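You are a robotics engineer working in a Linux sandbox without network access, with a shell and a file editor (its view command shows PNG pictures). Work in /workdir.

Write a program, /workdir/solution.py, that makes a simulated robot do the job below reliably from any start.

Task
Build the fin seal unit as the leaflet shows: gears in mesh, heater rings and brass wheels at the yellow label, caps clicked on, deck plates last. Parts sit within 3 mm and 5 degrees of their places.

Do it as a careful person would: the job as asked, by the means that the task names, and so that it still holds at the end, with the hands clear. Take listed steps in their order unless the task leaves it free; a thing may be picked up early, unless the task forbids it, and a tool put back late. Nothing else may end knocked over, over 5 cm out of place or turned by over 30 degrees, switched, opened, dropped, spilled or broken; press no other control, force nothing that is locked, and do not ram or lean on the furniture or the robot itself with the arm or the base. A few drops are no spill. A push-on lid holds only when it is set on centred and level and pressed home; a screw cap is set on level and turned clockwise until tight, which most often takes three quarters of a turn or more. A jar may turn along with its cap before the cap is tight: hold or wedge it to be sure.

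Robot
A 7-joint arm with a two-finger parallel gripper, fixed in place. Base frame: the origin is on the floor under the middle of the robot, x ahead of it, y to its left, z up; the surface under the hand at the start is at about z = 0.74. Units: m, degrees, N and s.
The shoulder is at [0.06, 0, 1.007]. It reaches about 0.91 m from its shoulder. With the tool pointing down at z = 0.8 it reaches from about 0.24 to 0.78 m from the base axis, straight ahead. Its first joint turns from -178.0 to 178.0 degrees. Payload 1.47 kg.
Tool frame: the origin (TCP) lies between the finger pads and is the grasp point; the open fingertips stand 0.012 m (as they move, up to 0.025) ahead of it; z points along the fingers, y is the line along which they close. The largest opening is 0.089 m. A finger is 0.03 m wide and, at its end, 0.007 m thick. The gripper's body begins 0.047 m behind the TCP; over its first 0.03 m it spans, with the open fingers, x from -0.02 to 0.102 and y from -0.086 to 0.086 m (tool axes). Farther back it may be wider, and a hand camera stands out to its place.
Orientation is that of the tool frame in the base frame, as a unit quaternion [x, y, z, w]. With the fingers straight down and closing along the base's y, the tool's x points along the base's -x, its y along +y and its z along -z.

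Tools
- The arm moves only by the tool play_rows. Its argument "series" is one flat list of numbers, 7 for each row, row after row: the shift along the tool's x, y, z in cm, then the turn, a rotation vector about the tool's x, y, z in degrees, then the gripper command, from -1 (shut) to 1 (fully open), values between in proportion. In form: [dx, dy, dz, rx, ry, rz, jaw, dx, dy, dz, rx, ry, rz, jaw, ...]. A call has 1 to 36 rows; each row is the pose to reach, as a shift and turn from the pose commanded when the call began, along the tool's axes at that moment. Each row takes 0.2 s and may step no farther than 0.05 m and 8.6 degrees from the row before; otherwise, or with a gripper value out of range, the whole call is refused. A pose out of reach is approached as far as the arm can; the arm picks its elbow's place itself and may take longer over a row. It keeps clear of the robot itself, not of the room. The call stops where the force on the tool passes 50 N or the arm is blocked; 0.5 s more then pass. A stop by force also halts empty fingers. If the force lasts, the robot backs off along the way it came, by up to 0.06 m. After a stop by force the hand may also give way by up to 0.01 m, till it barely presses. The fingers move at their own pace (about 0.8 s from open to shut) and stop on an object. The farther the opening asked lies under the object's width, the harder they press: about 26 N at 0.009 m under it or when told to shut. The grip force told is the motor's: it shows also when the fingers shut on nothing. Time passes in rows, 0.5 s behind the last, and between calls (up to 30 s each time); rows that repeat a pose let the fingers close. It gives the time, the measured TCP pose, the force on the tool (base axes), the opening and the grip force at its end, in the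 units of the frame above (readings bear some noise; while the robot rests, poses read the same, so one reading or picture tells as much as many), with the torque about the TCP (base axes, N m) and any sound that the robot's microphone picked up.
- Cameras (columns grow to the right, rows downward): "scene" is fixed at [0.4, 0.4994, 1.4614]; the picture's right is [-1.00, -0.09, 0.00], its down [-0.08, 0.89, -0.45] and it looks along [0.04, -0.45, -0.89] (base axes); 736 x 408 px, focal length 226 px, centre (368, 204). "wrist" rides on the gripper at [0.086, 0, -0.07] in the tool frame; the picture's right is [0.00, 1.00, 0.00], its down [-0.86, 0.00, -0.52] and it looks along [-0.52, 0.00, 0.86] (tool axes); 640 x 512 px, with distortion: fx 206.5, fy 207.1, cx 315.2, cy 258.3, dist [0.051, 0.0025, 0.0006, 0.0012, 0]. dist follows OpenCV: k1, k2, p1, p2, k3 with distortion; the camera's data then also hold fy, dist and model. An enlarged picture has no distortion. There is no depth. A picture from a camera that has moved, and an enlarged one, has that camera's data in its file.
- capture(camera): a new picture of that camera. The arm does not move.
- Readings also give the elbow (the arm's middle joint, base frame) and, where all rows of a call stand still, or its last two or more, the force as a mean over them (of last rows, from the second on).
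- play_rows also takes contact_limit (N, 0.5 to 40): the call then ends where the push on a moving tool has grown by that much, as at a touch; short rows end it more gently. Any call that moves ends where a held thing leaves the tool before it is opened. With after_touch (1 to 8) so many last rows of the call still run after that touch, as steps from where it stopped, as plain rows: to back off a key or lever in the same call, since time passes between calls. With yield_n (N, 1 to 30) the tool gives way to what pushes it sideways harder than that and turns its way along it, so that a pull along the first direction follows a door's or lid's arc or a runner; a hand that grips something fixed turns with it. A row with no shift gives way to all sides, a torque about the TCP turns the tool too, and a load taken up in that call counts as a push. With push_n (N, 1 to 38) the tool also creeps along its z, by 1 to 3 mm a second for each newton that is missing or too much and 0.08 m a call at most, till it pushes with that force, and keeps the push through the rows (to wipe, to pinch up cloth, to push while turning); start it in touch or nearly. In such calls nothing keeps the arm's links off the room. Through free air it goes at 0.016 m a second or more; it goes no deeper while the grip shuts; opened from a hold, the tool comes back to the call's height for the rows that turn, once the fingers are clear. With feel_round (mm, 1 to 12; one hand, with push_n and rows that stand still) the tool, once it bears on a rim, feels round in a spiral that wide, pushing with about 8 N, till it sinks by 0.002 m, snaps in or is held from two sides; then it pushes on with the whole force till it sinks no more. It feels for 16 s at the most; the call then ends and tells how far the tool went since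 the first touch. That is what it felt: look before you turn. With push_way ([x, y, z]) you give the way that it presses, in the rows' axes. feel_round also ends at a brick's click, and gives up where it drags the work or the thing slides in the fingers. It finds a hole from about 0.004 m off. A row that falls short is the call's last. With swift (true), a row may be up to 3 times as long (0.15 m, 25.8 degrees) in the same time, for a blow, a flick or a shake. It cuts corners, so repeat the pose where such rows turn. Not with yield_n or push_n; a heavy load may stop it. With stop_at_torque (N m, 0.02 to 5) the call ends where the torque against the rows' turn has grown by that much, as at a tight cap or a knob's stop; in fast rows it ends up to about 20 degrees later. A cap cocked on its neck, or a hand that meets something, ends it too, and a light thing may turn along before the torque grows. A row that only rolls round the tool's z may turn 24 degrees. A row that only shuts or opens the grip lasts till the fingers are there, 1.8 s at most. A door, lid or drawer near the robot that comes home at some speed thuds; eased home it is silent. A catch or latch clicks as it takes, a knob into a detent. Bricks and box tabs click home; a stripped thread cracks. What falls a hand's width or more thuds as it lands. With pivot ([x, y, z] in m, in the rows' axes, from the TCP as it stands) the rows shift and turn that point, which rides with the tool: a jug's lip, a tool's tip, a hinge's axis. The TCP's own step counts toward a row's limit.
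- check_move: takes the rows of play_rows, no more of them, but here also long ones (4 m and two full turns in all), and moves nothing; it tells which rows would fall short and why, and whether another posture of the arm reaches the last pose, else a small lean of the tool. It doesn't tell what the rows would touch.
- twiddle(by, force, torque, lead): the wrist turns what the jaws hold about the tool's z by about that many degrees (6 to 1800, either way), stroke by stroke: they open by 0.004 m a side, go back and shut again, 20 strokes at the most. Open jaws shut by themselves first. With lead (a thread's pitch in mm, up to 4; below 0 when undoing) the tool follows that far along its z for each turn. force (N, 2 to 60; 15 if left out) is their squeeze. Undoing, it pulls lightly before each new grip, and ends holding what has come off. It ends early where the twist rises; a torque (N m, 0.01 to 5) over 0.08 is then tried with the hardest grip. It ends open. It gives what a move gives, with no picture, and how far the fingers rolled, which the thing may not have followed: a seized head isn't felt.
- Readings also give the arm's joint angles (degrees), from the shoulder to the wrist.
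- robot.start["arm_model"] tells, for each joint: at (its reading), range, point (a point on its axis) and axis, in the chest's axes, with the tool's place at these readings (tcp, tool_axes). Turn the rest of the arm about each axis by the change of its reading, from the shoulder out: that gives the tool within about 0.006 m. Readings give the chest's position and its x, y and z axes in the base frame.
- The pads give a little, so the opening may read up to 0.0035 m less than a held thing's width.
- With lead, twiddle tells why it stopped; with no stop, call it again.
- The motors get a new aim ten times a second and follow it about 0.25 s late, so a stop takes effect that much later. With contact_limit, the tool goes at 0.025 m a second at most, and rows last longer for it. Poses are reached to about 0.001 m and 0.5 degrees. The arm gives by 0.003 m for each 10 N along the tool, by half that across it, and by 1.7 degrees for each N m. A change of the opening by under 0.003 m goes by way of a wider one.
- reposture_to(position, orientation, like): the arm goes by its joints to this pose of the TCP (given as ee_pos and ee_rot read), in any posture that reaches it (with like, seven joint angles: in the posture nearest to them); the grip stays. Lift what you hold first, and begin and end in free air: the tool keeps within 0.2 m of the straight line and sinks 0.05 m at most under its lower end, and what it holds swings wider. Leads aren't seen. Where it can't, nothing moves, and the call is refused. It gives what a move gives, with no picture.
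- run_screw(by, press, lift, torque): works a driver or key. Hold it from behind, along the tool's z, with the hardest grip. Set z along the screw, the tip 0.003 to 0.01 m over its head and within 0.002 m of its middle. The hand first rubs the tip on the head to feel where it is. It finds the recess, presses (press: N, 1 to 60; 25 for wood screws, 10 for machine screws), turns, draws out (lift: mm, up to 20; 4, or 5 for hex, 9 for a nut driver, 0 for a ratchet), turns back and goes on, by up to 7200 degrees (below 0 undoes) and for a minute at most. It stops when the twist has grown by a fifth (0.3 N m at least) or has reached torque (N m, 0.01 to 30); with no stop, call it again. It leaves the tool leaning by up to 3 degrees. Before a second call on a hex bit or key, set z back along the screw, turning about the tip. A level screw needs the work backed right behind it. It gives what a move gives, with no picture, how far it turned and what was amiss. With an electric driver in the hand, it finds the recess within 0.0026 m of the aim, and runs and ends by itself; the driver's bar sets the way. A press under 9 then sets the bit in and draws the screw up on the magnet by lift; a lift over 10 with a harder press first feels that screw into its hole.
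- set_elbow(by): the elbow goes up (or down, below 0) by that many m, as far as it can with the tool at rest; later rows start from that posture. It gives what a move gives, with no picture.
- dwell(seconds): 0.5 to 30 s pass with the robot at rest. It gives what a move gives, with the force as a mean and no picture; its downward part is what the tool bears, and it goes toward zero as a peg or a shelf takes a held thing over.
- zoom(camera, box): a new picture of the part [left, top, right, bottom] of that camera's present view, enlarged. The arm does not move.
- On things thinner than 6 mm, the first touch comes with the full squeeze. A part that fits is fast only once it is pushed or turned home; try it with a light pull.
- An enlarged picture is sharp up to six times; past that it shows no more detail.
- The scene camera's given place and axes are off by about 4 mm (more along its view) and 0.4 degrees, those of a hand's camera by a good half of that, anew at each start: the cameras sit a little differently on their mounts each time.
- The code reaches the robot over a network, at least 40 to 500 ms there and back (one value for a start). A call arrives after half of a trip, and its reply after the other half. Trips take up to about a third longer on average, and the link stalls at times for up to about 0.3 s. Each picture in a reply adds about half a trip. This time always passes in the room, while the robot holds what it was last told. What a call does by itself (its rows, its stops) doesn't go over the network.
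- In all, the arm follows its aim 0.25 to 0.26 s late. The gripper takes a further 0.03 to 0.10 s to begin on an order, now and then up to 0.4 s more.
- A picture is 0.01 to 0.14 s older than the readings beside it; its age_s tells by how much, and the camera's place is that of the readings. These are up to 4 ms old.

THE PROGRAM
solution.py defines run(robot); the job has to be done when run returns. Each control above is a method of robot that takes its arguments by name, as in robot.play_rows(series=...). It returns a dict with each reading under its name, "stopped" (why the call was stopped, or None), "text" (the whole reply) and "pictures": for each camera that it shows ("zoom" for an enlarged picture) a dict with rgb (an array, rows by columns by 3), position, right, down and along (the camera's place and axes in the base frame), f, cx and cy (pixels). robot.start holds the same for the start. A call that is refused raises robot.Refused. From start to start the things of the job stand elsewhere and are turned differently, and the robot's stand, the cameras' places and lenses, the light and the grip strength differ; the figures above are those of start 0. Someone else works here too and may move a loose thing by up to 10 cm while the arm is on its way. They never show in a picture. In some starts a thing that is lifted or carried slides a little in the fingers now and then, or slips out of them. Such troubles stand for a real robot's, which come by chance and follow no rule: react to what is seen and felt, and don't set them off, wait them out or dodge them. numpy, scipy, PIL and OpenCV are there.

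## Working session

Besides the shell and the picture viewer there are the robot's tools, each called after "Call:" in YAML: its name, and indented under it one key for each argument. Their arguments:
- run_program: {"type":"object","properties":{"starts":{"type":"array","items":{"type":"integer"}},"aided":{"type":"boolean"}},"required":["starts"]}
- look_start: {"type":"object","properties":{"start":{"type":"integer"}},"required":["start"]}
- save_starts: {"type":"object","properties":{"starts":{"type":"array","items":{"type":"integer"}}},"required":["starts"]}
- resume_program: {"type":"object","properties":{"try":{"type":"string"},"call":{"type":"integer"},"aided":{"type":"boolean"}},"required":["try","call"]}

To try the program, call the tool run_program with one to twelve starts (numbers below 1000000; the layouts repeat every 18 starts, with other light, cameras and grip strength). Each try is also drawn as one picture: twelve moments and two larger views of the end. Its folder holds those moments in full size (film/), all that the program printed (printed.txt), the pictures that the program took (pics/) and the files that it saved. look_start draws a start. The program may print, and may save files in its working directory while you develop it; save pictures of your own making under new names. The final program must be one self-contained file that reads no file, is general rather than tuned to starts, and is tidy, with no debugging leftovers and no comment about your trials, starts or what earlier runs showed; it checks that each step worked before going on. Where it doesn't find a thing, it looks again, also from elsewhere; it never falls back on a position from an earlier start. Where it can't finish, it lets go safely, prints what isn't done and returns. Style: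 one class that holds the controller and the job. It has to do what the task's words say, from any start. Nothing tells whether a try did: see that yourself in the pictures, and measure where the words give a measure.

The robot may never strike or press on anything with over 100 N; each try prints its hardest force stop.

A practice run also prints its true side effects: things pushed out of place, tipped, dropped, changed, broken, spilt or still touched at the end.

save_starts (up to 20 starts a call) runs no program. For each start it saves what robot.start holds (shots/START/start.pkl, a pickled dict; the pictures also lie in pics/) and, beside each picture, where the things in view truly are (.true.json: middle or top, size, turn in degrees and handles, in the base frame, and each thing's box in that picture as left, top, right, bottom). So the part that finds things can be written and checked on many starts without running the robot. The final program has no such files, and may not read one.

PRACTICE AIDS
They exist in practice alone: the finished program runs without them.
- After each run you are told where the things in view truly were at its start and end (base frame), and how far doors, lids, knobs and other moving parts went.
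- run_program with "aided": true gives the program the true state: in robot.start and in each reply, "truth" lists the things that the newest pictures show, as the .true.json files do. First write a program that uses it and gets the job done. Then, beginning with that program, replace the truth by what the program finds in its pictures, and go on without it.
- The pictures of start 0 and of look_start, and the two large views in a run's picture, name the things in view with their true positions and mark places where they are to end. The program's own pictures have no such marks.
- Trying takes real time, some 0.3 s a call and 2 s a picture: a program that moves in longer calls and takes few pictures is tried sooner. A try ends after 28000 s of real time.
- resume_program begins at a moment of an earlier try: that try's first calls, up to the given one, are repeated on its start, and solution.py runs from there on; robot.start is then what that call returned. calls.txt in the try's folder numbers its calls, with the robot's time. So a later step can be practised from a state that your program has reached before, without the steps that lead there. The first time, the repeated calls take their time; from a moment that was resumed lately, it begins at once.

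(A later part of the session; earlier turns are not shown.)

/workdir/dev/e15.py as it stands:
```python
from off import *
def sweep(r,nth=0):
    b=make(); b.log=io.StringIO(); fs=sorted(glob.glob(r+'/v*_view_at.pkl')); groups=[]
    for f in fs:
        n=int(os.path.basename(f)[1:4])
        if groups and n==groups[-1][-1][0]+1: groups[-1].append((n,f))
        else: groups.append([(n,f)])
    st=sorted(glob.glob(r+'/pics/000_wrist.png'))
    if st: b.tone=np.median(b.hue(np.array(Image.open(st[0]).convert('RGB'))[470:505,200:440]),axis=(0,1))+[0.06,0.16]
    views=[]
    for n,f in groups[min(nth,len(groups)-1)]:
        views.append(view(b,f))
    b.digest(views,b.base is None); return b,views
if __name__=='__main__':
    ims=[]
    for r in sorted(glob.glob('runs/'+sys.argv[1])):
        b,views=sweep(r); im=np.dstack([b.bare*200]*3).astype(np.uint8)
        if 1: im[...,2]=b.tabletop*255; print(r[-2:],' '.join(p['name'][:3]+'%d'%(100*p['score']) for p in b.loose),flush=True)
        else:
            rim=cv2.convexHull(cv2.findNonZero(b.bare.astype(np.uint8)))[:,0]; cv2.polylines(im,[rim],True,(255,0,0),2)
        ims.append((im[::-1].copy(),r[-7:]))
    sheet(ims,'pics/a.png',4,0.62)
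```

```bash
cd /workdir; sed -n 1700,1950p dev/src.py; cat dev/e27.py; cat dev/exp_plate.py; cat dev/bx.sh; cat /tmp/h.py
```

```text
        if not part["stray"]:
            part["frame"] = self.flat(self.middle(part), self.yaw(frame.rot))
        self.look(self.span(name, frame, 0.03))  #D
        self.loose.append(part)
        return part

    def let_go(self, by_way_of=None):
        """Opens the fingers just clear of whatever is between them and goes up."""
        self.held = None
        self.set_fingers(min(max(self.state["width"] + FINGER_GAP, self.opening), FULL_OPENING))
        if by_way_of:
            self.play([by_way_of])
        self.rise_clear()

    # ---------------------------------------------------------------- fitting

    def tool_for(self, goal):
        """The tool's pose that brings the part in the hand to the goal."""
        return self.leaned(self.chain(goal, self.invert(self.held.frame)), goal.pos)

    def choose_pose(self, slot):
        """Of the turns at which the part fits its place, the one that leaves the hand most room."""
        kind, seat = KINDS[slot.name], self.seat(slot)
        turns = [0] if slot.name == "deck plate" else np.arange(0, 360, 360 / (kind.teeth or 45))
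        tools = [self.tool_for(Frame(seat.pos, self.spin(turn) * seat.rot)) for turn in turns]
        obstacles = self.obstacles(slot)
        tool = max(tools, key=lambda tool: self.rate(tool, kind.grip + 0.008, obstacles))
        self.note("place rating", 1000 * self.rate(tool, kind.grip + 0.008, obstacles), self.wrist_turn(tool), self.polar(tool.pos)[0], 1000 * np.minimum(self.clearances(tool, kind.grip + 0.008, obstacles), 0.02), "lean", np.degrees(np.arccos(-tool.rot.apply(UP)[2] - 1e-9)))  #D
        return tool

    def base_in_place(self):
        """Whether a look past the held part shows the base where it was."""
        view = self.look(self.span("base", self.base, 0.01), 230)
        frame, share = self.fit([view], "base", self.base, (3 * MM, 3 * MM, 0, 0, 0, 2), (2 * MM, MM, MM))
        self.note("base", share, self.local(self.base, frame.pos) * 1000, self.yaw(frame.rot) - self.yaw(self.base.rot))  #D
        return share > 0.35 and np.linalg.norm(frame.pos - self.base.pos) < 1.2 * MM

    def measure_hold(self, lead):
        """Measures how the part sits in the fingers now: it may have turned, slid or tipped on the way.

        It is taken to be level and as deep in the fingers as it was, unless a free fit is better by lead.
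        """
        (name, _, hold, _), tool = self.held, self.measured()
        kind, frame = KINDS[name], self.chain(tool, hold)
        view = self.look(self.span(name, frame, 0.01))
        phases = np.arange(-4, 5) * 40 / kind.teeth if kind.teeth else [0]
        slides = self.grid(9 * MM, 0.5 * MM)[:, [0, 2, 1]]
        ranges, turn = (MM, 0.7 * MM, 0.5 * MM), 3.0 if kind.teeth else 0.0

        def spun(frame):
            return [Frame(frame.pos, frame.rot * self.spin(phase)) for phase in phases]

        level = self.best_match(view, name, spun(frame), tool.rot.apply(slides[np.abs(slides[:, 2]) < 1e-6]))
        level, share = self.fit([view], name, level, (2 * MM, 0.5 * MM, 0.05 * MM, 0, 0, turn), ranges, tool.rot)
        tips = [self.turned(level, tool.pos, tool.rot.apply([0, tip, 0])) for tip in np.arange(-20, 21, 2.5)]
        free = self.best_match(view, name, tips, tool.rot.apply(slides))
        free = self.best_match(view, name, spun(free), tool.rot.apply(self.grid(MM, 0.5 * MM)[:, [0, 2, 1]]))
        free, free_share = self.fit([view], name, free, (2 * MM, 0.5 * MM, 2 * MM, 0, 2, turn), ranges, tool.rot)
        for f, sh in ((level, share), (free, free_share)):  #D
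            self.note("hold", sh, (self.local(tool, f.pos) - hold.pos) * 1000, (tool.rot.inv() * f.rot * hold.rot.inv()).as_rotvec(degrees=True), "w", self.state["width"])  #D
        if abs(free.pos[2] - level.pos[2]) > 2 * MM:
            lead = min(lead, 0.03)
        now = self.chain(self.invert(tool), free if free_share > share + lead else level)
        now.pos[1] = hold.pos[1]
        self.held = self.held._replace(frame=now)
        middle = self.place(now, [0, 0, kind.height])
        if max(share, free_share) < 0.4 or abs(middle[0]) > 8 * MM or now.rot.apply(UP)[2] > -np.cos(np.radians(6)):
            raise RuntimeError(f"the {name} sits badly in the fingers")

    def lower(self, tool):
        """Lowers the part toward its seat until it bears; gives the height that is left."""
        self.rise(tool.pos[2] - self.measured().pos[2] - 2.5 * MM, contact_limit=6)
        left = self.measured().pos[2] - tool.pos[2]
        self.note("  down", self.local(tool, self.measured().pos) * 1000, self.state["wrist_force"], self.state["moment"])  #D
        return left

    def wiggle(self, slot, on_top):
        """Gives way to any side load, presses lightly and works the part about, till bore or teeth find their way."""
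        start = Frame(self.aim.pos + SIDE_GIVE * np.multiply(self.state["wrist_force"], [1, 1, 0]), self.aim.rot)
        teeth, pivot = KINDS[slot.name].teeth, self.place(start, self.held.frame.pos)
        swing = 180 / teeth if teeth and not on_top else 0.8
        reach = 2 * MM if on_top else 0.6 * MM
        poses = []
        for angle in np.linspace(0, 4 * np.pi, 19):
            pose = self.turned(start, pivot, swing * np.sin(angle / 2) * UP)
            poses.append(Frame(pose.pos + [reach * np.cos(angle), reach * np.sin(angle), -1.5 * MM], pose.rot))
        self.play(poses + [start])

    def press(self, reach):
        """Presses down, at most twice, until a click is heard."""
        for depth in (reach, 4 * MM):
            if not self.clicked:
                self.rise(-depth, contact_limit=24)
                self.note("  press", self.local(self.base, self.measured().pos) * 1000, self.state["wrist_force"], self.clicked)  #D

    def press_from_above(self, slot):
        """Presses a cap that has not clicked in the grip with the shut fingertips."""
        top = self.seat(slot).pos + (KINDS["cap"].height + self.fingertip(0.0)) * UP
        obstacles = self.obstacles(slot)
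        tool = max((self.leaned(Frame(top, self.downward(heading)), top) for heading in range(0, 360, 10)),
                   key=lambda tool: self.rate(tool, 0.0, obstacles))
        self.opening = 0.0
        self.travel(self.raised(tool))
        self.settle(self.lifted(tool, 0.01))
        self.press(0.018)
        self.rise_clear()

    def try_cap(self, slot):
        """Tries a cap with a light pull. One that is not fast comes off, to be set on anew."""
        seat, grip, obstacles = self.seat(slot), KINDS["cap"].grip, self.obstacles(slot)
        tool = max((self.leaned(self.grasp("cap", seat, heading), seat.pos) for heading in range(0, 360, 10)),
                   key=lambda tool: self.rate(tool, grip + FINGER_GAP, obstacles))
        self.reach_in({"name": "cap", "frame": seat}, tool, grip + FINGER_GAP)
        self.close_on({"name": "cap", "frame": seat}, tool, grip)
        start, load = self.aim, self.state["wrist_force"][2]
        for height in np.arange(1.5, 8, 1.5) * MM:
            self.play([self.lifted(start, height)])
            self.note("  pull", self.local(self.base, self.measured().pos) * 1000, self.state["wrist_force"])  #D
            if self.state["wrist_force"][2] < load - 3:
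                self.play([start])
                self.let_go()
                return
        raise RuntimeError("the cap did not click on")

    def insert(self, slot, tool, lead):
        """Brings the part down its shaft or onto its pins; tells whether it got to its seat."""
        entry = {"idler": STUB_TOP, "deck plate": PIN_TOP}.get(slot.name, SHAFT_TOP) - slot.z
        home = {"cap": 4 * MM, "deck plate": 2.2 * MM}.get(slot.name, 3.5 * MM)
        self.play([self.lifted(tool, entry + 0.012)], contact_limit=6)
        self.measure_hold(lead)
        tool = self.nearest_pose(slot, tool)
        self.settle(self.lifted(tool, entry + 4 * MM), lever=0.15 if slot.name == "deck plate" else 0.06)
        self.note("over", self.local(self.measured(), self.lifted(tool, entry + 4 * MM).pos) * 1000, self.state["joint angles"])  #D
        self.clicked = False
        left = self.lower(tool)
        for _ in range(2):
            if left > home:
                self.wiggle(slot, left > entry - 2 * MM)
                left = self.lower(tool)
        return left <= home

    def install(self, slot):
        """Carries the part in the hand to the unit and leaves it on its seat."""
        self.focus = self.seat(slot).pos
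        self.travel(self.raised(self.choose_pose(slot)))
        if not self.base_in_place():
            self.locate_base()
            self.travel(self.raised(self.choose_pose(slot)))
        tool = self.choose_pose(slot)
        if not any(self.insert(slot, tool, lead) for lead in (0.15, 0.0, 0.15)):
            raise RuntimeError(f"the {slot.name} does not go home")
        if slot.name == "cap":
            self.press(8 * MM)
        self.let_go()
        if not (self.clicked or self.is_seated(slot)):
            raise RuntimeError(f"the {slot.name} is not seen on its seat")

    def is_seated(self, slot, least_share=0.5):
        """Whether a look from where the hand is shows the part on its seat."""
        kind, seat = KINDS[slot.name], self.seat(slot)
        view = self.look(self.span(slot.name, seat, 0.02))
        turns = np.arange(9) * 40 / kind.teeth if kind.teeth else [0]
        frame = self.best_match(view, slot.name, [Frame(seat.pos, self.spin(turn) * seat.rot) for turn in turns],
                                self.grid(MM, 0.5 * MM))
        freedom = (0.5 * MM, 0.5 * MM, MM, 0, 0, 3.0 if kind.teeth else 0.0)
        frame, share = self.fit([view], slot.name, frame, freedom, (MM, 0.7 * MM, 0.5 * MM))
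        self.note("seated", share, (frame.pos - seat.pos) * 1000)  #D
        return share > least_share and np.linalg.norm(frame.pos - seat.pos) < 3.5 * MM

    def has_landed(self, slot):
        """Whether a part that was lost has come to lie just where it belongs, as seen from two sides."""
        seat = self.seat(slot)
        for turn in np.array([110, 20]) * np.copysign(1, self.wrist_turn(self.aim)):
            self.travel(self.raised(Frame(seat.pos, self.downward(self.polar(seat.pos)[1] + turn))))
            if not self.is_seated(slot, 0.65):
                return False
        return True

    def nearest_pose(self, slot, tool):
        """The pose next to the given one that brings the part, as it is now held, to its seat."""
        seat, kind = self.seat(slot), KINDS[slot.name]
        turn = self.yaw(tool.rot * self.held.frame.rot) - self.yaw(seat.rot)
        turn -= self.wrap(turn, 360 / kind.teeth if kind.teeth else 360 if slot.name == "deck plate" else 1)
        return self.tool_for(Frame(seat.pos, self.spin(turn) * seat.rot))

    # ---------------------------------------------------------------- the job

    def recover(self, name):
        """Frees the hand after a step that did not work, and sees how things lie now."""
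        self.failures.append((self.focus, self.aim))
        focus = self.focus
        if self.held:
            self.put_down()
        self.let_go()
        self.hunt(name, focus)

    def fit_next(self, attempt):
        """Fetches and fits the next part in the leaflet's order."""
        slot = SLOTS[len(self.done)]
        self.note("==", slot, attempt)  #D
        if attempt:
            self.recover(slot.name)
        else:
            self.clicked, self.leniency = False, 0.0
        if not (attempt and (self.clicked or self.has_landed(slot))):
            self.fetch(slot.name)
            self.install(slot)
        for step in (self.press_from_above, self.try_cap):
            if slot.name == "cap" and not self.clicked:
                step(slot)
        self.done.append(slot)
        needed = {later.name for later in SLOTS[len(self.done):]}
        self.loose = [part for part in self.loose if part["name"] in needed
                      and np.linalg.norm(part["frame"].pos - self.seat(slot).pos) > 0.01]

    def withdraw(self, attempt):
        """Lays down whatever is held and takes the hand up and away from the unit."""
        if attempt:
            self.mend_posture()
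        if self.held:
            self.put_down()
        self.let_go()
        bearing = self.polar(self.aim.pos)[1]
        self.travel(Frame(self.around(0.4, bearing, self.table + 0.28), self.downward(bearing + 90)))

    def persist(self, step, attempts=ATTEMPTS):
        """Tries a step again while it does not work; tells whether it worked in the end."""
        for attempt in range(attempts):
            try:
                step(attempt)
                return True
            except (RuntimeError, self.robot.Refused, ValueError, cv2.error) as trouble:
                print(f"Attempt {attempt + 1}: {trouble}.")
                if not isinstance(trouble, RuntimeError):  #D
                    import traceback  #D
                    self.note("EXCEPTION", traceback.format_exc())  #D
                self.note("TROUBLE", trouble)  #D
        return False

    def build(self):
        if self.persist(lambda _: self.locate_base(), len(SWEEPS)):
            while len(self.done) < len(SLOTS) and self.persist(self.fit_next):
                pass
        if not self.persist(self.withdraw, 3):
            print("The hand could not withdraw.")
        missing = [slot.name for slot in SLOTS[len(self.done):]]
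        print("Not fitted: " + ", ".join(missing) if missing else "The fin seal unit is built.")


def run(robot):
    FinSealBuilder(robot).build()
from e15 import *
# usage: run name firstviews [half] : re-run hunts with the loose list of that time
r='runs/'+sys.argv[1]; name=sys.argv[2].replace('_',' '); b,_=sweep(r); half=float(sys.argv[4]) if len(sys.argv)>4 else .16
for k0 in map(int,sys.argv[3].split(',')):
    fs=[glob.glob(f'{r}/v{k:03d}_*')[0] for k in range(k0,k0+4)]
    vs=[view(b,f) for f in fs]; d=pickle.load(open(fs[0],'rb'))
    b.loose=[dict(p,frame=Frame(*p['frame'])) for p in d['loose']]
    c=np.mean([v['position'] for v in vs],0); b.log=sys.stdout; t=time.time()
    it=iter(vs); b.travel=lambda g:None; b.look=lambda *a:next(it)
    print('plain',[(p['name'],round(p['score'],2),np.round(p['frame'].pos[:2]*1000)) for v in vs for p in b.round_parts(v,c,half) if p['score']>0.6])
    found=b.hunt(name,c,half); print(k0,[(np.round(b.middle(p)*1000),round(p['score'],2),p['stray']) for p in found],round(time.time()-t))
    print('loose',[(p['name'][:5],round(p['score'],2),*np.round(b.middle(p)*1000).astype(int).tolist()) for p in b.loose])


class Exp(FinSealBuilder):
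    def stack(self, name, rng):
        self.fetch(name)
        plates = [p for p in self.loose if p["name"] == "deck plate"]
        plate, kind = max(plates, key=lambda p: self.polar(p["frame"].pos)[0] + rng.normal(0, 0.08)), KINDS[name]
        spot = self.place(plate["frame"], [rng.uniform(-0.09, 0.09), min(0.011 - kind.radius, rng.uniform(-0.012, 0.0)), 0.0054 + 0.018])
        tool = self.grasp(name, Frame(spot, plate["frame"].rot), self.polar(spot)[1] + 20)
        self.travel(self.raised(tool))
        self.play([self.lifted(tool, 0.02), tool], contact_limit=4)
        self.let_go()
        self.focus = spot + np.r_[rng.normal(0, 0.04, 2), 0]
        self.note("DROP", name, "on", spot * 1000, self.state.get("heard"))

    def searches(self, name):
        yield
        if self.failures:
            yield self.hunt(name, self.focus)

    def build(self):
        rng = np.random.default_rng(int(abs(self.lens["f"] * 1000 + self.aim.pos[0] * 1e5)) % 100000)
        self.persist(lambda _: self.locate_base(), 4)
        for name in (str(rng.choice(["idler", "brass wheel"])), "heater ring", "spacer"):
            def again(attempt):
                self.recover(name)
                if not any(p.get("stray") and p["name"] == name for p in self.loose):
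                    raise RuntimeError("no stray")
                self.fetch(name)
                self.put_down()
            try:
                self.stack(name, rng)
                print(name, self.persist(again, 1))
            except RuntimeError as t:
                print("setup", t)
                self.recover(name)
        self.survey()


def run(robot):
    Exp(robot).build()
#!/bin/bash
cd /workdir; python3 dev/build.py; cat dev/$1 >> solution.py; python3 -c "import ast;ast.parse(open('solution.py').read())"
s=open('/workdir/dev/src.py').read()
def rep(a,b,n=1):
    global s
    assert s.count(a)==n,(s.count(a),a)
    s=s.replace(a,b)
def done(): open('/workdir/dev/src.py','w').write(s)
```

Call:
run_program:
  starts: [116,117,118,119,120,121,122,123,124,125,126,127]

```text
start 116: the program ran to its end; ended at 1388 s after 779 calls; force stops 0; side effects: none; picture: runs/035_start116/film.png
truly, at the start (base frame, m): fin seal base middle [0.648, -0.035, 0.783], turned -89.0 degrees; steel gear middle [0.453, 0.129, 0.749], turned 8.0 degrees; plain spacer middle [0.582, 0.291, 0.747], turned 147.0 degrees; green pulling wheel middle [0.456, -0.272, 0.746], turned -100.0 degrees; steel gear middle [0.473, 0.335, 0.749], turned 124.0 degrees; plain spacer middle [0.781, 0.221, 0.747], turned 60.0 degrees; green pulling wheel middle [0.542, -0.273, 0.746], turned 173.0 degrees; steel gear middle [0.653, 0.161, 0.749], turned -88.0 degrees; heater ring middle [0.486, -0.466, 0.747], turned -29.0 degrees; brass sealing wheel middle [0.466, -0.392, 0.746], turned 132.0 degrees; steel gear middle [0.573, 0.147, 0.749], turned -175.0 degrees; heater ring middle [0.571, -0.482, 0.747], turned -67.0 degrees; brass sealing wheel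 middle [0.66, -0.335, 0.746], turned 97.0 degrees; nylon idler gear middle [0.724, 0.171, 0.749], turned 95.0 degrees; deck plate middle [0.44, -0.051, 0.75], turned -100.0 degrees; deck plate middle [0.537, -0.044, 0.75], turned -90.0 degrees
truly, at the end (base frame, m): fin seal base middle [0.648, -0.035, 0.783], turned -89.0 degrees; steel gear middle [0.624, -0.081, 0.766], turned 127.0 degrees; green pulling wheel middle [0.672, 0.01, 0.796], turned 3.0 degrees; steel gear middle [0.672, 0.01, 0.766], turned 46.0 degrees; green pulling wheel middle [0.622, 0.009, 0.796], turned -116.0 degrees; steel gear middle [0.674, -0.08, 0.766], turned -134.0 degrees; brass sealing wheel middle [0.624, -0.08, 0.796], turned 124.0 degrees; steel gear middle [0.622, 0.009, 0.766], turned 36.0 degrees; brass sealing wheel middle [0.674, -0.079, 0.796], turned 59.0 degrees; nylon idler gear middle [0.673, -0.035, 0.766], turned 68.0 degrees; deck plate middle [0.676, -0.035, 0.83], turned -89.0 degrees; deck plate middle [0.62, -0.035, 0.83], turned 91.0 degrees
Attempt 1: the spacer slipped out of the fingers.
Attempt 1: the spacer does not go home.
Attempt 1: the brass wheel slipped out of the fingers.
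Attempt 2: the brass wheel slipped out of the fingers.
Attempt 1: the deck plate slipped out of the fingers.
The fin seal unit is built.

start 117: the program ran to its end; ended at 1015 s after 530 calls; force stops 0; side effects: none; picture: runs/035_start117/film.png
truly, at the start (base frame, m): fin seal base middle [0.729, -0.055, 0.783], turned -98.0 degrees; steel gear middle [0.542, 0.147, 0.749], turned 179.0 degrees; plain spacer middle [0.478, 0.352, 0.747], turned 166.0 degrees; green pulling wheel middle [0.483, -0.253, 0.746], turned -129.0 degrees; steel gear middle [0.515, 0.265, 0.749], turned -96.0 degrees; plain spacer middle [0.498, 0.205, 0.747], turned -50.0 degrees; green pulling wheel middle [0.606, -0.277, 0.746], turned -159.0 degrees; steel gear middle [0.644, 0.145, 0.749], turned 59.0 degrees; heater ring middle [0.515, -0.504, 0.747], turned 89.0 degrees; brass sealing wheel middle [0.485, -0.361, 0.746], turned 75.0 degrees; steel gear middle [0.641, 0.251, 0.749], turned -131.0 degrees; heater ring middle [0.665, -0.551, 0.747], turned -155.0 degrees; brass sealing wheel middle [0.608, -0.384, 0.746], turned -144.0 degrees; nylon idler gear middle [0.792, 0.164, 0.749], turned 81.0 degrees; deck plate middle [0.483, -0.042, 0.75], turned -83.0 degrees; deck plate middle [0.579, -0.085, 0.75], turned -92.0 degrees
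truly, at the end (base frame, m): fin seal base middle [0.729, -0.055, 0.783], turned -98.0 degrees; steel gear middle [0.747, -0.103, 0.766], turned -161.0 degrees; green pulling wheel middle [0.76, -0.014, 0.796], turned -35.0 degrees; steel gear middle [0.76, -0.014, 0.766], turned -162.0 degrees; green pulling wheel middle [0.711, -0.007, 0.796], turned -94.0 degrees; steel gear middle [0.698, -0.096, 0.766], turned -152.0 degrees; heater ring middle [0.747, -0.103, 0.783], turned 78.0 degrees; brass sealing wheel middle [0.697, -0.096, 0.796], turned 56.0 degrees; steel gear middle [0.711, -0.007, 0.766], turned 63.0 degrees; heater ring middle [0.698, -0.096, 0.783], turned -105.0 degrees; brass sealing wheel middle [0.748, -0.103, 0.796], turned -50.0 degrees; nylon idler gear middle [0.754, -0.058, 0.766], turned 82.0 degrees; deck plate middle [0.702, -0.051, 0.83], turned 82.0 degrees; deck plate middle [0.756, -0.059, 0.83], turned -98.0 degrees
Attempt 1: the steel gear is not between the fingers.
Attempt 2: the steel gear slipped out of the fingers.
The fin seal unit is built.

start 118: the program ran to its end; ended at 660 s after 472 calls; force stops 0; side effects: none; picture: runs/035_start118/film.png
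truly, at the start (base frame, m): fin seal base middle [0.639, -0.012, 0.783], turned 82.0 degrees; steel gear middle [0.416, 0.196, 0.749], turned 106.0 degrees; plain spacer middle [0.386, 0.274, 0.747], turned 20.0 degrees; green pulling wheel middle [0.406, -0.27, 0.746], turned -47.0 degrees; steel gear middle [0.462, 0.408, 0.749], turned -105.0 degrees; plain spacer middle [0.501, 0.245, 0.747], turned -143.0 degrees; green pulling wheel middle [0.527, -0.197, 0.746], turned -79.0 degrees; steel gear middle [0.571, 0.195, 0.749], turned 66.0 degrees; heater ring middle [0.386, -0.422, 0.747], turned -122.0 degrees; brass sealing wheel middle [0.458, -0.357, 0.746], turned 72.0 degrees; steel gear middle [0.599, 0.35, 0.749], turned 30.0 degrees; heater ring middle [0.533, -0.398, 0.747], turned -73.0 degrees; brass sealing wheel middle [0.607, -0.358, 0.746], turned -22.0 degrees; nylon idler gear middle [0.648, 0.169, 0.749], turned 91.0 degrees; deck plate middle [0.383, -0.007, 0.75], turned -94.0 degrees; deck plate middle [0.49, -0.009, 0.75], turned -92.0 degrees
truly, at the end (base frame, m): fin seal base middle [0.639, -0.012, 0.783], turned 82.0 degrees; steel gear middle [0.607, -0.053, 0.766], turned 37.0 degrees; green pulling wheel middle [0.657, -0.06, 0.796], turned 27.0 degrees; green pulling wheel middle [0.607, -0.052, 0.796], turned -38.0 degrees; brass sealing wheel middle [0.67, 0.03, 0.796], turned 162.0 degrees; steel gear middle [0.621, 0.037, 0.766], turned 37.0 degrees; heater ring middle [0.621, 0.036, 0.783], turned 9.0 degrees; brass sealing wheel middle [0.62, 0.037, 0.796], turned 76.0 degrees; nylon idler gear middle [0.614, -0.008, 0.766], turned 59.0 degrees; deck plate middle [0.666, -0.015, 0.83], turned -98.0 degrees; deck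 plate middle [0.611, -0.008, 0.83], turned 82.0 degrees
Attempt 1: the steel gear does not lie as it was seen.
The fin seal unit is built.

start 119: the program ran to its end; ended at 894 s after 580 calls; force stops 0; side effects: none; picture: runs/035_start119/film.png
truly, at the start (base frame, m): fin seal base middle [0.622, -0.109, 0.783], turned -92.0 degrees; steel gear middle [0.382, 0.099, 0.749], turned -29.0 degrees; plain spacer middle [0.422, 0.239, 0.747], turned 28.0 degrees; green pulling wheel middle [0.461, -0.291, 0.746], turned -19.0 degrees; steel gear middle [0.335, 0.218, 0.749], turned -50.0 degrees; plain spacer middle [0.766, 0.226, 0.747], turned -6.0 degrees; green pulling wheel middle [0.53, -0.288, 0.746], turned -92.0 degrees; steel gear middle [0.558, 0.076, 0.749], turned -79.0 degrees; heater ring middle [0.421, -0.524, 0.747], turned -89.0 degrees; brass sealing wheel middle [0.375, -0.346, 0.746], turned -39.0 degrees; steel gear middle [0.557, 0.182, 0.749], turned -72.0 degrees; heater ring middle [0.549, -0.472, 0.747], turned 81.0 degrees; brass sealing wheel middle [0.466, -0.376, 0.746], turned 49.0 degrees; nylon idler gear middle [0.709, 0.147, 0.749], turned -155.0 degrees; deck plate middle [0.399, -0.114, 0.75], turned -91.0 degrees; deck plate middle [0.475, -0.081, 0.75], turned -88.0 degrees
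truly, at the end (base frame, m): fin seal base middle [0.622, -0.109, 0.783], turned -92.0 degrees; steel gear middle [0.645, -0.155, 0.766], turned -83.0 degrees; green pulling wheel middle [0.598, -0.063, 0.796], turned -15.0 degrees; steel gear middle [0.648, -0.065, 0.766], turned -137.0 degrees; green pulling wheel middle [0.649, -0.065, 0.796], turned -54.0 degrees; steel gear middle [0.595, -0.153, 0.766], turned 178.0 degrees; heater ring middle [0.645, -0.155, 0.783], turned -93.0 degrees; brass sealing wheel middle [0.595, -0.153, 0.796], turned -50.0 degrees; steel gear middle [0.599, -0.063, 0.766], turned 69.0 degrees; brass sealing wheel middle [0.645, -0.155, 0.796], turned 21.0 degrees; nylon idler gear middle [0.646, -0.11, 0.766], turned 178.0 degrees; deck plate middle [0.594, -0.108, 0.83], turned 88.0 degrees; deck plate middle [0.649, -0.11, 0.83], turned -92.0 degrees; fin seal leaflet middle [0.834, -0.237, 0.873], turned -93.0 degrees
Attempt 1: the steel gear slipped out of the fingers.
Attempt 1: the steel gear slipped out of the fingers.
Attempt 1: the green wheel slipped out of the fingers.
The fin seal unit is built.

start 120: the program ran to its end; ended at 1105 s after 642 calls; force stops 0; side effects: none; picture: runs/035_start120/film.png
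truly, at the start (base frame, m): fin seal base middle [0.699, -0.207, 0.783], turned 88.0 degrees; steel gear middle [0.464, 0.052, 0.749], turned -38.0 degrees; plain spacer middle [0.69, 0.171, 0.747], turned -162.0 degrees; green pulling wheel middle [0.433, -0.337, 0.746], turned -16.0 degrees; steel gear middle [0.462, 0.207, 0.749], turned 108.0 degrees; plain spacer middle [0.51, 0.314, 0.747], turned 116.0 degrees; green pulling wheel middle [0.58, -0.35, 0.746], turned -90.0 degrees; steel gear middle [0.693, -0.014, 0.749], turned -157.0 degrees; heater ring middle [0.522, -0.61, 0.747], turned 143.0 degrees; brass sealing wheel middle [0.503, -0.471, 0.746], turned -157.0 degrees; steel gear middle [0.581, 0.09, 0.749], turned -92.0 degrees; heater ring middle [0.573, -0.419, 0.747], turned 73.0 degrees; brass sealing wheel middle [0.507, -0.332, 0.746], turned -82.0 degrees; nylon idler gear middle [0.653, 0.111, 0.749], turned -103.0 degrees; deck plate middle [0.427, -0.148, 0.75], turned -88.0 degrees; deck plate middle [0.54, -0.157, 0.75], turned -97.0 degrees
truly, at the end (base frame, m): fin seal base middle [0.699, -0.207, 0.783], turned 88.0 degrees; green pulling wheel middle [0.672, -0.251, 0.796], turned -43.0 degrees; steel gear middle [0.675, -0.161, 0.766], turned 41.0 degrees; green pulling wheel middle [0.722, -0.253, 0.796], turned -106.0 degrees; heater ring middle [0.675, -0.161, 0.783], turned -96.0 degrees; brass sealing wheel middle [0.725, -0.163, 0.796], turned -173.0 degrees; steel gear middle [0.672, -0.251, 0.766], turned -138.0 degrees; brass sealing wheel middle [0.675, -0.161, 0.796], turned -124.0 degrees; nylon idler gear middle [0.674, -0.206, 0.766], turned -115.0 degrees; deck plate middle [0.671, -0.206, 0.83], turned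 88.0 degrees; deck plate middle [0.726, -0.208, 0.83], turned -92.0 degrees
Attempt 1: the brass wheel slipped out of the fingers.
Attempt 2: the brass wheel does not lie as it was seen.
Attempt 1: the brass wheel sits badly in the fingers.
Attempt 1: the base is out of view.
The fin seal unit is built.

start 121: the program ran to its end; ended at 996 s after 554 calls; force stops 0; side effects: fin deck is still touched; picture: runs/035_start121/film.png
truly, at the start (base frame, m): fin seal base middle [0.696, -0.074, 0.783], turned -94.0 degrees; steel gear middle [0.506, 0.173, 0.749], turned 46.0 degrees; plain spacer middle [0.69, 0.216, 0.747], turned 171.0 degrees; green pulling wheel middle [0.505, -0.226, 0.746], turned 109.0 degrees; steel gear middle [0.471, 0.301, 0.749], turned -105.0 degrees; plain spacer middle [0.572, 0.455, 0.747], turned -84.0 degrees; green pulling wheel middle [0.642, -0.282, 0.746], turned -107.0 degrees; steel gear middle [0.62, 0.172, 0.749], turned -93.0 degrees; heater ring middle [0.569, -0.53, 0.747], turned -38.0 degrees; brass sealing wheel middle [0.519, -0.413, 0.746], turned -127.0 degrees; steel gear middle [0.606, 0.299, 0.749], turned 146.0 degrees; heater ring middle [0.684, -0.444, 0.747], turned 162.0 degrees; brass sealing wheel middle [0.61, -0.369, 0.746], turned -68.0 degrees; nylon idler gear middle [0.677, 0.106, 0.749], turned -180.0 degrees; deck plate middle [0.491, -0.011, 0.75], turned -95.0 degrees; deck plate middle [0.576, -0.05, 0.75], turned -90.0 degrees
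truly, at the end (base frame, m): fin seal base middle [0.696, -0.074, 0.783], turned -94.0 degrees; steel gear middle [0.724, -0.031, 0.766], turned 59.0 degrees; green pulling wheel middle [0.723, -0.031, 0.796], turned -160.0 degrees; steel gear middle [0.674, -0.028, 0.766], turned -4.0 degrees; green pulling wheel middle [0.673, -0.028, 0.796], turned -40.0 degrees; steel gear middle [0.668, -0.118, 0.766], turned -75.0 degrees; heater ring middle [0.668, -0.117, 0.783], turned -24.0 degrees; brass sealing wheel middle [0.718, -0.121, 0.796], turned -165.0 degrees; steel gear middle [0.718, -0.121, 0.766], turned 77.0 degrees; heater ring middle [0.718, -0.121, 0.783], turned -89.0 degrees; brass sealing wheel middle [0.668, -0.118, 0.796], turned -90.0 degrees; nylon idler gear middle [0.721, -0.076, 0.766], turned 175.0 degrees; deck plate middle [0.724, -0.076, 0.83], turned -94.0 degrees; deck plate middle [0.539, -0.048, 0.992], turned -90.0 degrees; shaft cap middle [0.673, -0.028, 0.81], turned 105.0 degrees; shaft cap middle [0.668, -0.118, 0.81], turned 12.0 degrees
Attempt 1: the steel gear slipped out of the fingers.
Attempt 1: the steel gear does not lie as it was seen.
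Attempt 1: the deck plate slipped out of the fingers.
Attempt 1: there is no free place on the table.
Attempt 2: there is no free place on the table.
Attempt 3: there is no free place on the table.
Attempt 4: there is no free place on the table.
Attempt 5: there is no free place on the table.
Attempt 6: there is no free place on the table.
Attempt 7: there is no free place on the table.
Attempt 8: there is no free place on the table.
Attempt 9: there is no free place on the table.
Attempt 10: there is no free place on the table.
Attempt 1: there is no free place on the table.
Attempt 2: there is no free place on the table.
Attempt 3: there is no free place on the table.
The hand could not withdraw.
Not fitted: deck plate

start 122: the program ran to its end; ended at 636 s after 451 calls; force stops 0; side effects: none; picture: runs/035_start122/film.png
truly, at the start (base frame, m): fin seal base middle [0.591, -0.118, 0.783], turned -92.0 degrees; steel gear middle [0.394, 0.091, 0.749], turned -119.0 degrees; plain spacer middle [0.668, 0.197, 0.747], turned 116.0 degrees; green pulling wheel middle [0.444, -0.367, 0.746], turned -71.0 degrees; steel gear middle [0.41, 0.224, 0.749], turned -109.0 degrees; plain spacer middle [0.619, 0.053, 0.747], turned 39.0 degrees; green pulling wheel middle [0.525, -0.295, 0.746], turned -86.0 degrees; steel gear middle [0.513, 0.096, 0.749], turned -109.0 degrees; heater ring middle [0.428, -0.618, 0.747], turned 111.0 degrees; brass sealing wheel middle [0.413, -0.476, 0.746], turned 53.0 degrees; steel gear middle [0.503, 0.194, 0.749], turned -115.0 degrees; heater ring middle [0.57, -0.452, 0.747], turned 58.0 degrees; brass sealing wheel middle [0.541, -0.369, 0.746], turned -83.0 degrees; nylon idler gear middle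 [0.669, 0.131, 0.749], turned -70.0 degrees; deck plate middle [0.379, -0.162, 0.75], turned -87.0 degrees; deck plate middle [0.467, -0.122, 0.75], turned -89.0 degrees
truly, at the end (base frame, m): fin seal base middle [0.591, -0.118, 0.783], turned -92.0 degrees; steel gear middle [0.564, -0.162, 0.766], turned -1.0 degrees; green pulling wheel middle [0.567, -0.072, 0.796], turned -75.0 degrees; steel gear middle [0.617, -0.074, 0.766], turned 169.0 degrees; green pulling wheel middle [0.617, -0.074, 0.796], turned -122.0 degrees; steel gear middle [0.615, -0.164, 0.766], turned -154.0 degrees; brass sealing wheel middle [0.564, -0.162, 0.796], turned 49.0 degrees; steel gear middle [0.567, -0.072, 0.766], turned -92.0 degrees; brass sealing wheel middle [0.615, -0.164, 0.796], turned -119.0 degrees; nylon idler gear middle [0.616, -0.119, 0.766], turned -92.0 degrees; deck plate middle [0.563, -0.118, 0.83], turned 88.0 degrees; deck plate middle [0.619, -0.119, 0.83], turned -92.0 degrees
The fin seal unit is built.

start 123: the program ran to its end; ended at 792 s after 517 calls; force stops 0; side effects: none; picture: runs/035_start123/film.png
truly, at the start (base frame, m): fin seal base middle [0.613, -0.035, 0.783], turned -94.0 degrees; steel gear middle [0.419, 0.159, 0.749], turned -6.0 degrees; plain spacer middle [0.786, 0.305, 0.747], turned 60.0 degrees; green pulling wheel middle [0.493, -0.338, 0.746], turned 162.0 degrees; steel gear middle [0.411, 0.312, 0.749], turned -6.0 degrees; plain spacer middle [0.369, 0.239, 0.747], turned 36.0 degrees; green pulling wheel middle [0.579, -0.244, 0.746], turned -22.0 degrees; steel gear middle [0.517, 0.152, 0.749], turned -81.0 degrees; heater ring middle [0.575, -0.39, 0.747], turned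 -34.0 degrees; brass sealing wheel middle [0.402, -0.351, 0.746], turned -93.0 degrees; steel gear middle [0.549, 0.263, 0.749], turned 4.0 degrees; heater ring middle [0.698, -0.48, 0.747], turned 119.0 degrees; brass sealing wheel middle [0.654, -0.396, 0.746], turned -68.0 degrees; nylon idler gear middle [0.768, 0.123, 0.749], turned 24.0 degrees; deck plate middle [0.385, -0.015, 0.75], turned -94.0 degrees; deck plate middle [0.473, -0.066, 0.75], turned -91.0 degrees
truly, at the end (base frame, m): fin seal base middle [0.613, -0.035, 0.783], turned -94.0 degrees; steel gear middle [0.585, -0.078, 0.766], turned 103.0 degrees; green pulling wheel middle [0.592, 0.012, 0.796], turned -117.0 degrees; steel gear middle [0.592, 0.012, 0.766], turned 175.0 degrees; green pulling wheel middle [0.642, 0.008, 0.796], turned 79.0 degrees; steel gear middle [0.642, 0.008, 0.766], turned -121.0 degrees; brass sealing wheel middle [0.635, -0.082, 0.796], turned -129.0 degrees; steel gear middle [0.635, -0.082, 0.766], turned -67.0 degrees; heater ring middle [0.635, -0.082, 0.783], turned 116.0 degrees; brass sealing wheel middle [0.585, -0.078, 0.796], turned -71.0 degrees; nylon idler gear middle [0.639, -0.037, 0.766], turned 40.0 degrees; deck plate middle [0.586, -0.034, 0.83], turned 86.0 degrees; deck plate middle [0.642, -0.037, 0.83], turned -94.0 degrees
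Attempt 1: the steel gear slipped out of the fingers.
The fin seal unit is built.

start 124: the program ran to its end; ended at 1090 s after 569 calls; force stops 0; side effects: none; picture: runs/035_start124/film.png
truly, at the start (base frame, m): fin seal base middle [0.613, -0.138, 0.783], turned -86.0 degrees; steel gear middle [0.43, 0.042, 0.749], turned -103.0 degrees; plain spacer middle [0.729, 0.016, 0.747], turned -116.0 degrees; green pulling wheel middle [0.46, -0.309, 0.746], turned -105.0 degrees; steel gear middle [0.435, 0.154, 0.749], turned -80.0 degrees; plain spacer middle [0.702, 0.108, 0.747], turned 80.0 degrees; green pulling wheel middle [0.552, -0.392, 0.746], turned -170.0 degrees; steel gear middle [0.547, 0.05, 0.749], turned -61.0 degrees; heater ring middle [0.487, -0.509, 0.747], turned -139.0 degrees; brass sealing wheel middle [0.429, -0.398, 0.746], turned -6.0 degrees; steel gear middle [0.602, 0.147, 0.749], turned 159.0 degrees; heater ring middle [0.68, -0.586, 0.747], turned 170.0 degrees; brass sealing wheel middle [0.59, -0.473, 0.746], turned -148.0 degrees; nylon idler gear middle [0.641, 0.046, 0.749], turned 80.0 degrees; deck plate middle [0.392, -0.143, 0.75], turned -92.0 degrees; deck plate middle [0.482, -0.138, 0.75], turned -89.0 degrees
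truly, at the end (base frame, m): fin seal base middle [0.613, -0.138, 0.783], turned -86.0 degrees; steel gear middle [0.591, -0.185, 0.766], turned 115.0 degrees; green pulling wheel middle [0.585, -0.095, 0.796], turned -95.0 degrees; steel gear middle [0.634, -0.091, 0.766], turned -155.0 degrees; green pulling wheel middle [0.635, -0.092, 0.796], turned 160.0 degrees; steel gear middle [0.641, -0.182, 0.766], turned -100.0 degrees; brass sealing wheel middle [0.641, -0.181, 0.796], turned -28.0 degrees; steel gear middle [0.585, -0.095, 0.766], turned 116.0 degrees; heater ring middle [0.641, -0.181, 0.783], turned -163.0 degrees; brass sealing wheel middle [0.591, -0.185, 0.796], turned -136.0 degrees; nylon idler gear middle [0.638, -0.137, 0.766], turned 80.0 degrees; deck plate middle [0.585, -0.141, 0.83], turned 94.0 degrees; deck plate middle [0.641, -0.136, 0.83], turned -86.0 degrees
Attempt 1: the idler slipped out of the fingers.
Attempt 1: the cap sits badly in the fingers.
Attempt 2: the cap slipped out of the fingers.
The fin seal unit is built.

start 125: the program ran to its end; ended at 744 s after 514 calls; force stops 0; side effects: none; picture: runs/035_start125/film.png
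truly, at the start (base frame, m): fin seal base middle [0.67, -0.164, 0.783], turned -94.0 degrees; steel gear middle [0.41, 0.114, 0.749], turned 147.0 degrees; plain spacer middle [0.647, 0.274, 0.747], turned -92.0 degrees; green pulling wheel middle [0.417, -0.253, 0.746], turned 90.0 degrees; steel gear middle [0.445, 0.244, 0.749], turned 6.0 degrees; plain spacer middle [0.375, 0.257, 0.747], turned 70.0 degrees; green pulling wheel middle [0.529, -0.284, 0.746], turned -23.0 degrees; steel gear middle [0.59, 0.057, 0.749], turned -103.0 degrees; heater ring middle [0.503, -0.514, 0.747], turned 20.0 degrees; brass sealing wheel middle [0.396, -0.41, 0.746], turned -29.0 degrees; steel gear middle [0.538, 0.198, 0.749], turned -120.0 degrees; heater ring middle [0.644, -0.544, 0.747], turned -155.0 degrees; brass sealing wheel middle [0.549, -0.385, 0.746], turned 46.0 degrees; nylon idler gear middle [0.71, 0.082, 0.749], turned -109.0 degrees; deck plate middle [0.379, -0.084, 0.75], turned -88.0 degrees; deck plate middle [0.508, -0.093, 0.75], turned -91.0 degrees
truly, at the end (base frame, m): fin seal base middle [0.67, -0.164, 0.783], turned -94.0 degrees; steel gear middle [0.643, -0.207, 0.766], turned -94.0 degrees; green pulling wheel middle [0.648, -0.117, 0.796], turned 76.0 degrees; steel gear middle [0.698, -0.12, 0.766], turned 5.0 degrees; green pulling wheel middle [0.698, -0.12, 0.796], turned -68.0 degrees; steel gear middle [0.693, -0.21, 0.766], turned -48.0 degrees; heater ring middle [0.692, -0.21, 0.783], turned 15.0 degrees; brass sealing wheel middle [0.643, -0.207, 0.796], turned -35.0 degrees; steel gear middle [0.649, -0.117, 0.766], turned 176.0 degrees; heater ring middle [0.643, -0.207, 0.783], turned -134.0 degrees; brass sealing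 wheel middle [0.692, -0.21, 0.796], turned 7.0 degrees; nylon idler gear middle [0.696, -0.165, 0.766], turned -116.0 degrees; deck plate middle [0.643, -0.162, 0.83], turned 86.0 degrees; deck plate middle [0.699, -0.166, 0.83], turned -94.0 degrees
Attempt 1: the steel gear slipped out of the fingers.
Attempt 1: the steel gear is not between the fingers.
Attempt 1: the idler slipped out of the fingers.
The fin seal unit is built.

start 126: the program ran to its end; ended at 921 s after 526 calls; force stops 0; side effects: none; picture: runs/035_start126/film.png
truly, at the start (base frame, m): fin seal base middle [0.611, 0.107, 0.783], turned 92.0 degrees; steel gear middle [0.435, 0.3, 0.749], turned -90.0 degrees; plain spacer middle [0.513, 0.64, 0.747], turned -48.0 degrees; green pulling wheel middle [0.509, -0.161, 0.746], turned 45.0 degrees; steel gear middle [0.36, 0.308, 0.749], turned 96.0 degrees; plain spacer middle [0.378, 0.385, 0.747], turned 127.0 degrees; green pulling wheel middle [0.484, -0.077, 0.746], turned 20.0 degrees; steel gear middle [0.552, 0.301, 0.749], turned 168.0 degrees; heater ring middle [0.531, -0.416, 0.747], turned 105.0 degrees; brass sealing wheel middle [0.401, -0.194, 0.746], turned 85.0 degrees; steel gear middle [0.537, 0.409, 0.749], turned -45.0 degrees; heater ring middle [0.601, -0.184, 0.747], turned 82.0 degrees; brass sealing wheel middle [0.603, -0.112, 0.746], turned 139.0 degrees; nylon idler gear middle [0.69, 0.287, 0.749], turned -78.0 degrees; deck plate middle [0.393, 0.115, 0.75], turned -81.0 degrees; deck plate middle [0.476, 0.1, 0.75], turned -90.0 degrees
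truly, at the end (base frame, m): fin seal base middle [0.611, 0.107, 0.783], turned 92.0 degrees; green pulling wheel middle [0.587, 0.061, 0.796], turned 141.0 degrees; steel gear middle [0.588, 0.061, 0.766], turned 65.0 degrees; green pulling wheel middle [0.637, 0.062, 0.796], turned 74.0 degrees; brass sealing wheel middle [0.635, 0.152, 0.796], turned 169.0 degrees; steel gear middle [0.585, 0.151, 0.766], turned -43.0 degrees; heater ring middle [0.585, 0.151, 0.783], turned -26.0 degrees; brass sealing wheel middle [0.585, 0.151, 0.796], turned -130.0 degrees; nylon idler gear middle [0.586, 0.106, 0.766], turned -89.0 degrees; deck plate middle [0.583, 0.106, 0.83], turned 92.0 degrees; deck plate middle [0.639, 0.108, 0.83], turned -88.0 degrees
Attempt 1: the steel gear slipped out of the fingers.
Attempt 1: the steel gear slipped out of the fingers.
Attempt 1: the deck plate slipped out of the fingers.
The fin seal unit is built.

start 127: the program ran to its end; ended at 802 s after 472 calls; force stops 0; side effects: none; picture: runs/035_start127/film.png
truly, at the start (base frame, m): fin seal base middle [0.6, -0.05, 0.783], turned -90.0 degrees; steel gear middle [0.439, 0.155, 0.749], turned -126.0 degrees; plain spacer middle [0.558, 0.366, 0.747], turned 157.0 degrees; green pulling wheel middle [0.431, -0.213, 0.746], turned 178.0 degrees; steel gear middle [0.432, 0.255, 0.749], turned -91.0 degrees; plain spacer middle [0.708, 0.202, 0.747], turned -45.0 degrees; green pulling wheel middle [0.553, -0.255, 0.746], turned -165.0 degrees; steel gear middle [0.552, 0.135, 0.749], turned 80.0 degrees; heater ring middle [0.381, -0.454, 0.747], turned 171.0 degrees; brass sealing wheel middle [0.412, -0.317, 0.746], turned -90.0 degrees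; steel gear middle [0.535, 0.242, 0.749], turned -169.0 degrees; heater ring middle [0.448, -0.491, 0.747], turned -88.0 degrees; brass sealing wheel middle [0.567, -0.331, 0.746], turned -107.0 degrees; nylon idler gear middle [0.718, 0.096, 0.749], turned 115.0 degrees; deck plate middle [0.387, -0.05, 0.75], turned -88.0 degrees; deck plate middle [0.476, -0.05, 0.75], turned -90.0 degrees
truly, at the end (base frame, m): fin seal base middle [0.6, -0.05, 0.783], turned -90.0 degrees; steel gear middle [0.575, -0.005, 0.766], turned -1.0 degrees; green pulling wheel middle [0.625, -0.005, 0.796], turned 136.0 degrees; steel gear middle [0.625, -0.095, 0.766], turned -81.0 degrees; green pulling wheel middle [0.575, -0.005, 0.796], turned -95.0 degrees; steel gear middle [0.575, -0.095, 0.766], turned 15.0 degrees; brass sealing wheel middle [0.625, -0.095, 0.796], turned -116.0 degrees; steel gear middle [0.625, -0.005, 0.766], turned 117.0 degrees; brass sealing wheel middle [0.575, -0.095, 0.796], turned -125.0 degrees; nylon idler gear middle [0.625, -0.05, 0.766], turned 115.0 degrees; deck plate middle [0.627, -0.05, 0.83], turned -90.0 degrees; deck plate middle [0.572, -0.05, 0.83], turned 90.0 degrees
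Attempt 1: the steel gear does not lie as it was seen.
Attempt 1: the heater ring slipped out of the fingers.
The fin seal unit is built.
```

View /workdir/runs/035_start121/film.png

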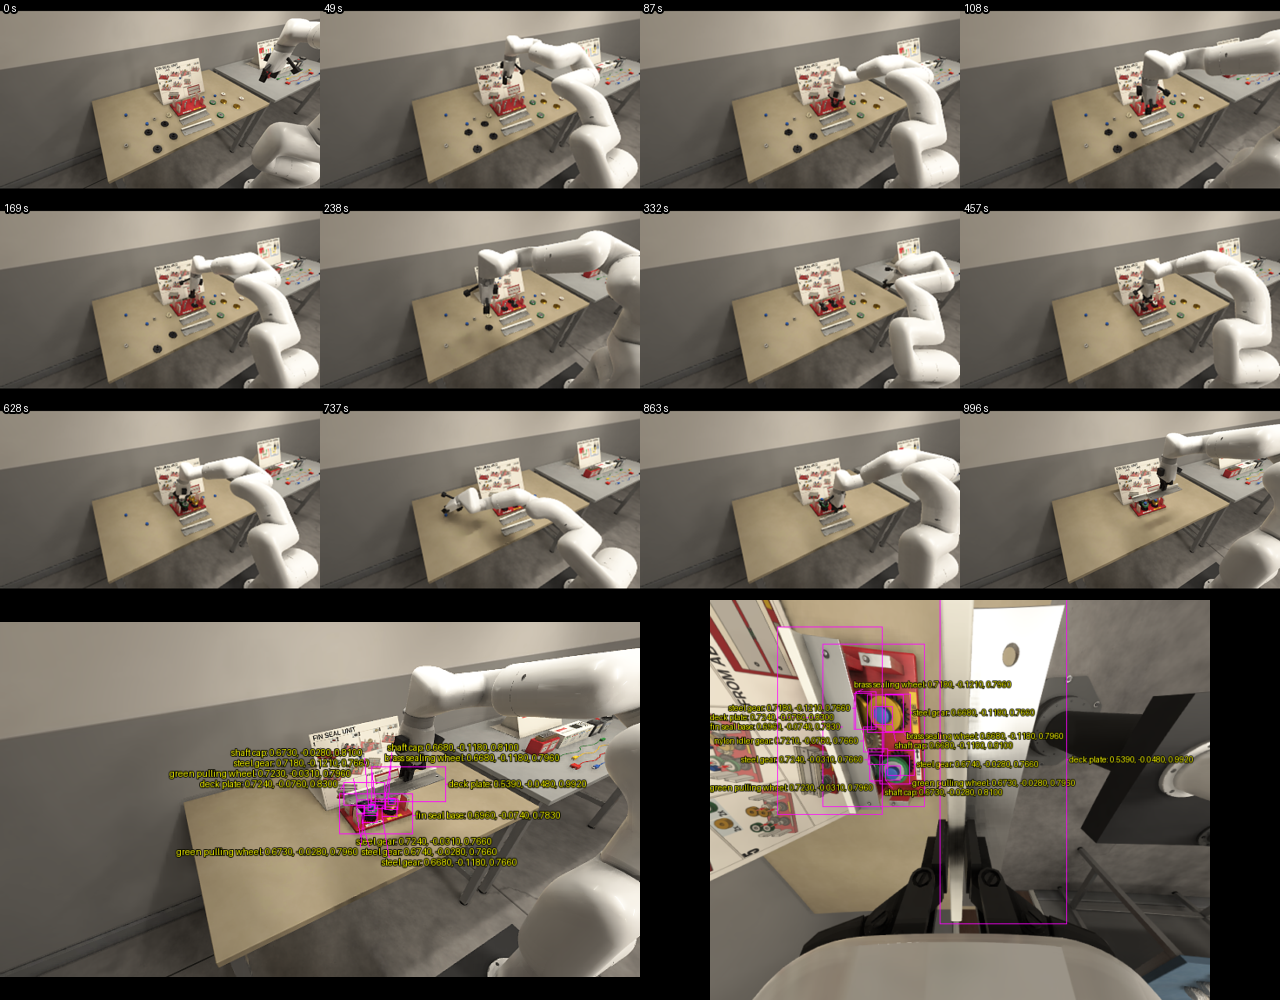

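```bash
cd /workdir; ls runs/035_start121; ls runs/035_start121/pics | tail -30; tail -32 runs/035_start121/calls.txt | cut -c1-220; cat dev/e15.py; ls dev
```

```text
calls.txt
film
film.png
pics
printed.txt
solution.py
551_zoom.json
551_zoom.png
559_zoom.json
559_zoom.png
561_zoom.json
561_zoom.png
563_zoom.json
563_zoom.png
565_zoom.json
565_zoom.png
567_zoom.json
567_zoom.png
570_zoom.json
570_zoom.png
573_zoom.json
573_zoom.png
579_zoom.json
579_zoom.png
581_zoom.json
581_zoom.png
589_zoom.json
589_zoom.png
591_zoom.json
591_zoom.png
593_zoom.json
593_zoom.png
595_zoom.json
595_zoom.png
597_zoom.json
597_zoom.png
523 920.9 s play_rows
524 922.7 s play_rows
525 924.9 s play_rows
526 925.2 s zoom
527 926.5 s play_rows
528 926.9 s zoom
529 928.6 s play_rows
530 929.6 s play_rows
531 930.7 s play_rows
532 931.7 s play_rows
533 933.0 s play_rows
534 935.1 s play_rows
535 936.4 s play_rows
536 936.7 s zoom
537 939.3 s play_rows
538 939.6 s zoom
539 943.0 s play_rows
540 943.4 s zoom
541 946.9 s play_rows
542 947.2 s zoom
543 950.6 s play_rows
544 951.0 s zoom
545 975.7 s play_rows
546 978.5 s play_rows
547 982.2 s play_rows
548 984.2 s play_rows
549 985.5 s play_rows
550 990.0 s play_rows
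551 992.5 s play_rows
552 993.8 s reposture_to
553 994.9 s play_rows
554 995.9 s reposture_to
from off import *
def sweep(r,nth=0):
    b=make(); b.log=io.StringIO(); fs=sorted(glob.glob(r+'/v*_view_at.pkl')); groups=[]
    for f in fs:
        n=int(os.path.basename(f)[1:4])
        if groups and n==groups[-1][-1][0]+1: groups[-1].append((n,f))
        else: groups.append([(n,f)])
    st=sorted(glob.glob(r+'/pics/000_wrist.png'))
    if st: b.tone=np.median(b.hue(np.array(Image.open(st[0]).convert('RGB'))[470:505,200:440]),axis=(0,1))+[0.06,0.16]
    views=[]
    for n,f in groups[min(nth,len(groups)-1)]:
        views.append(view(b,f))
    b.digest(views,b.base is None); return b,views
if __name__=='__main__':
    ims=[]
    for r in sorted(glob.glob('runs/'+sys.argv[1])):
        b,views=sweep(r); im=np.dstack([b.bare*200]*3).astype(np.uint8)
        if 1: im[...,2]=b.tabletop*255; print(r[-2:],' '.join(p['name'][:3]+'%d'%(100*p['score']) for p in b.loose),flush=True)
        else:
            rim=cv2.convexHull(cv2.findNonZero(b.bare.astype(np.uint8)))[:,0]; cv2.polylines(im,[rim],True,(255,0,0),2)
        ims.append((im[::-1].copy(),r[-7:]))
    sheet(ims,'pics/a.png',4,0.62)
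build.py
bx.sh
det.py
e1.py
e10.py
e11.py
e12.py
e13.py
e14.py
e15.py
e16.py
e17.py
e18.py
e19.py
e2.py
e20.py
e21.py
e27.py
e3.py
e4.py
e5.py
e6.py
e7.py
e8.py
e9.py
exp_drop.py
exp_hand.py
exp_plate.py
exp_pull.py
exp_reach.py
exp_rec.py
exp_stack.py
exp_stack2.py
fit.py
head.py
lg.sh
mock.py
mosaic.py
off.py
sh.py
sh2.py
sheet.py
slips.py
src.py
src_v1.py
src_v10.py
src_v2.py
src_v3.py
src_v4.py
src_v8.py
src_v9.py
t1.py
t2.py
t3.py
t4.py
tr.sh
util.py
vis.py
```

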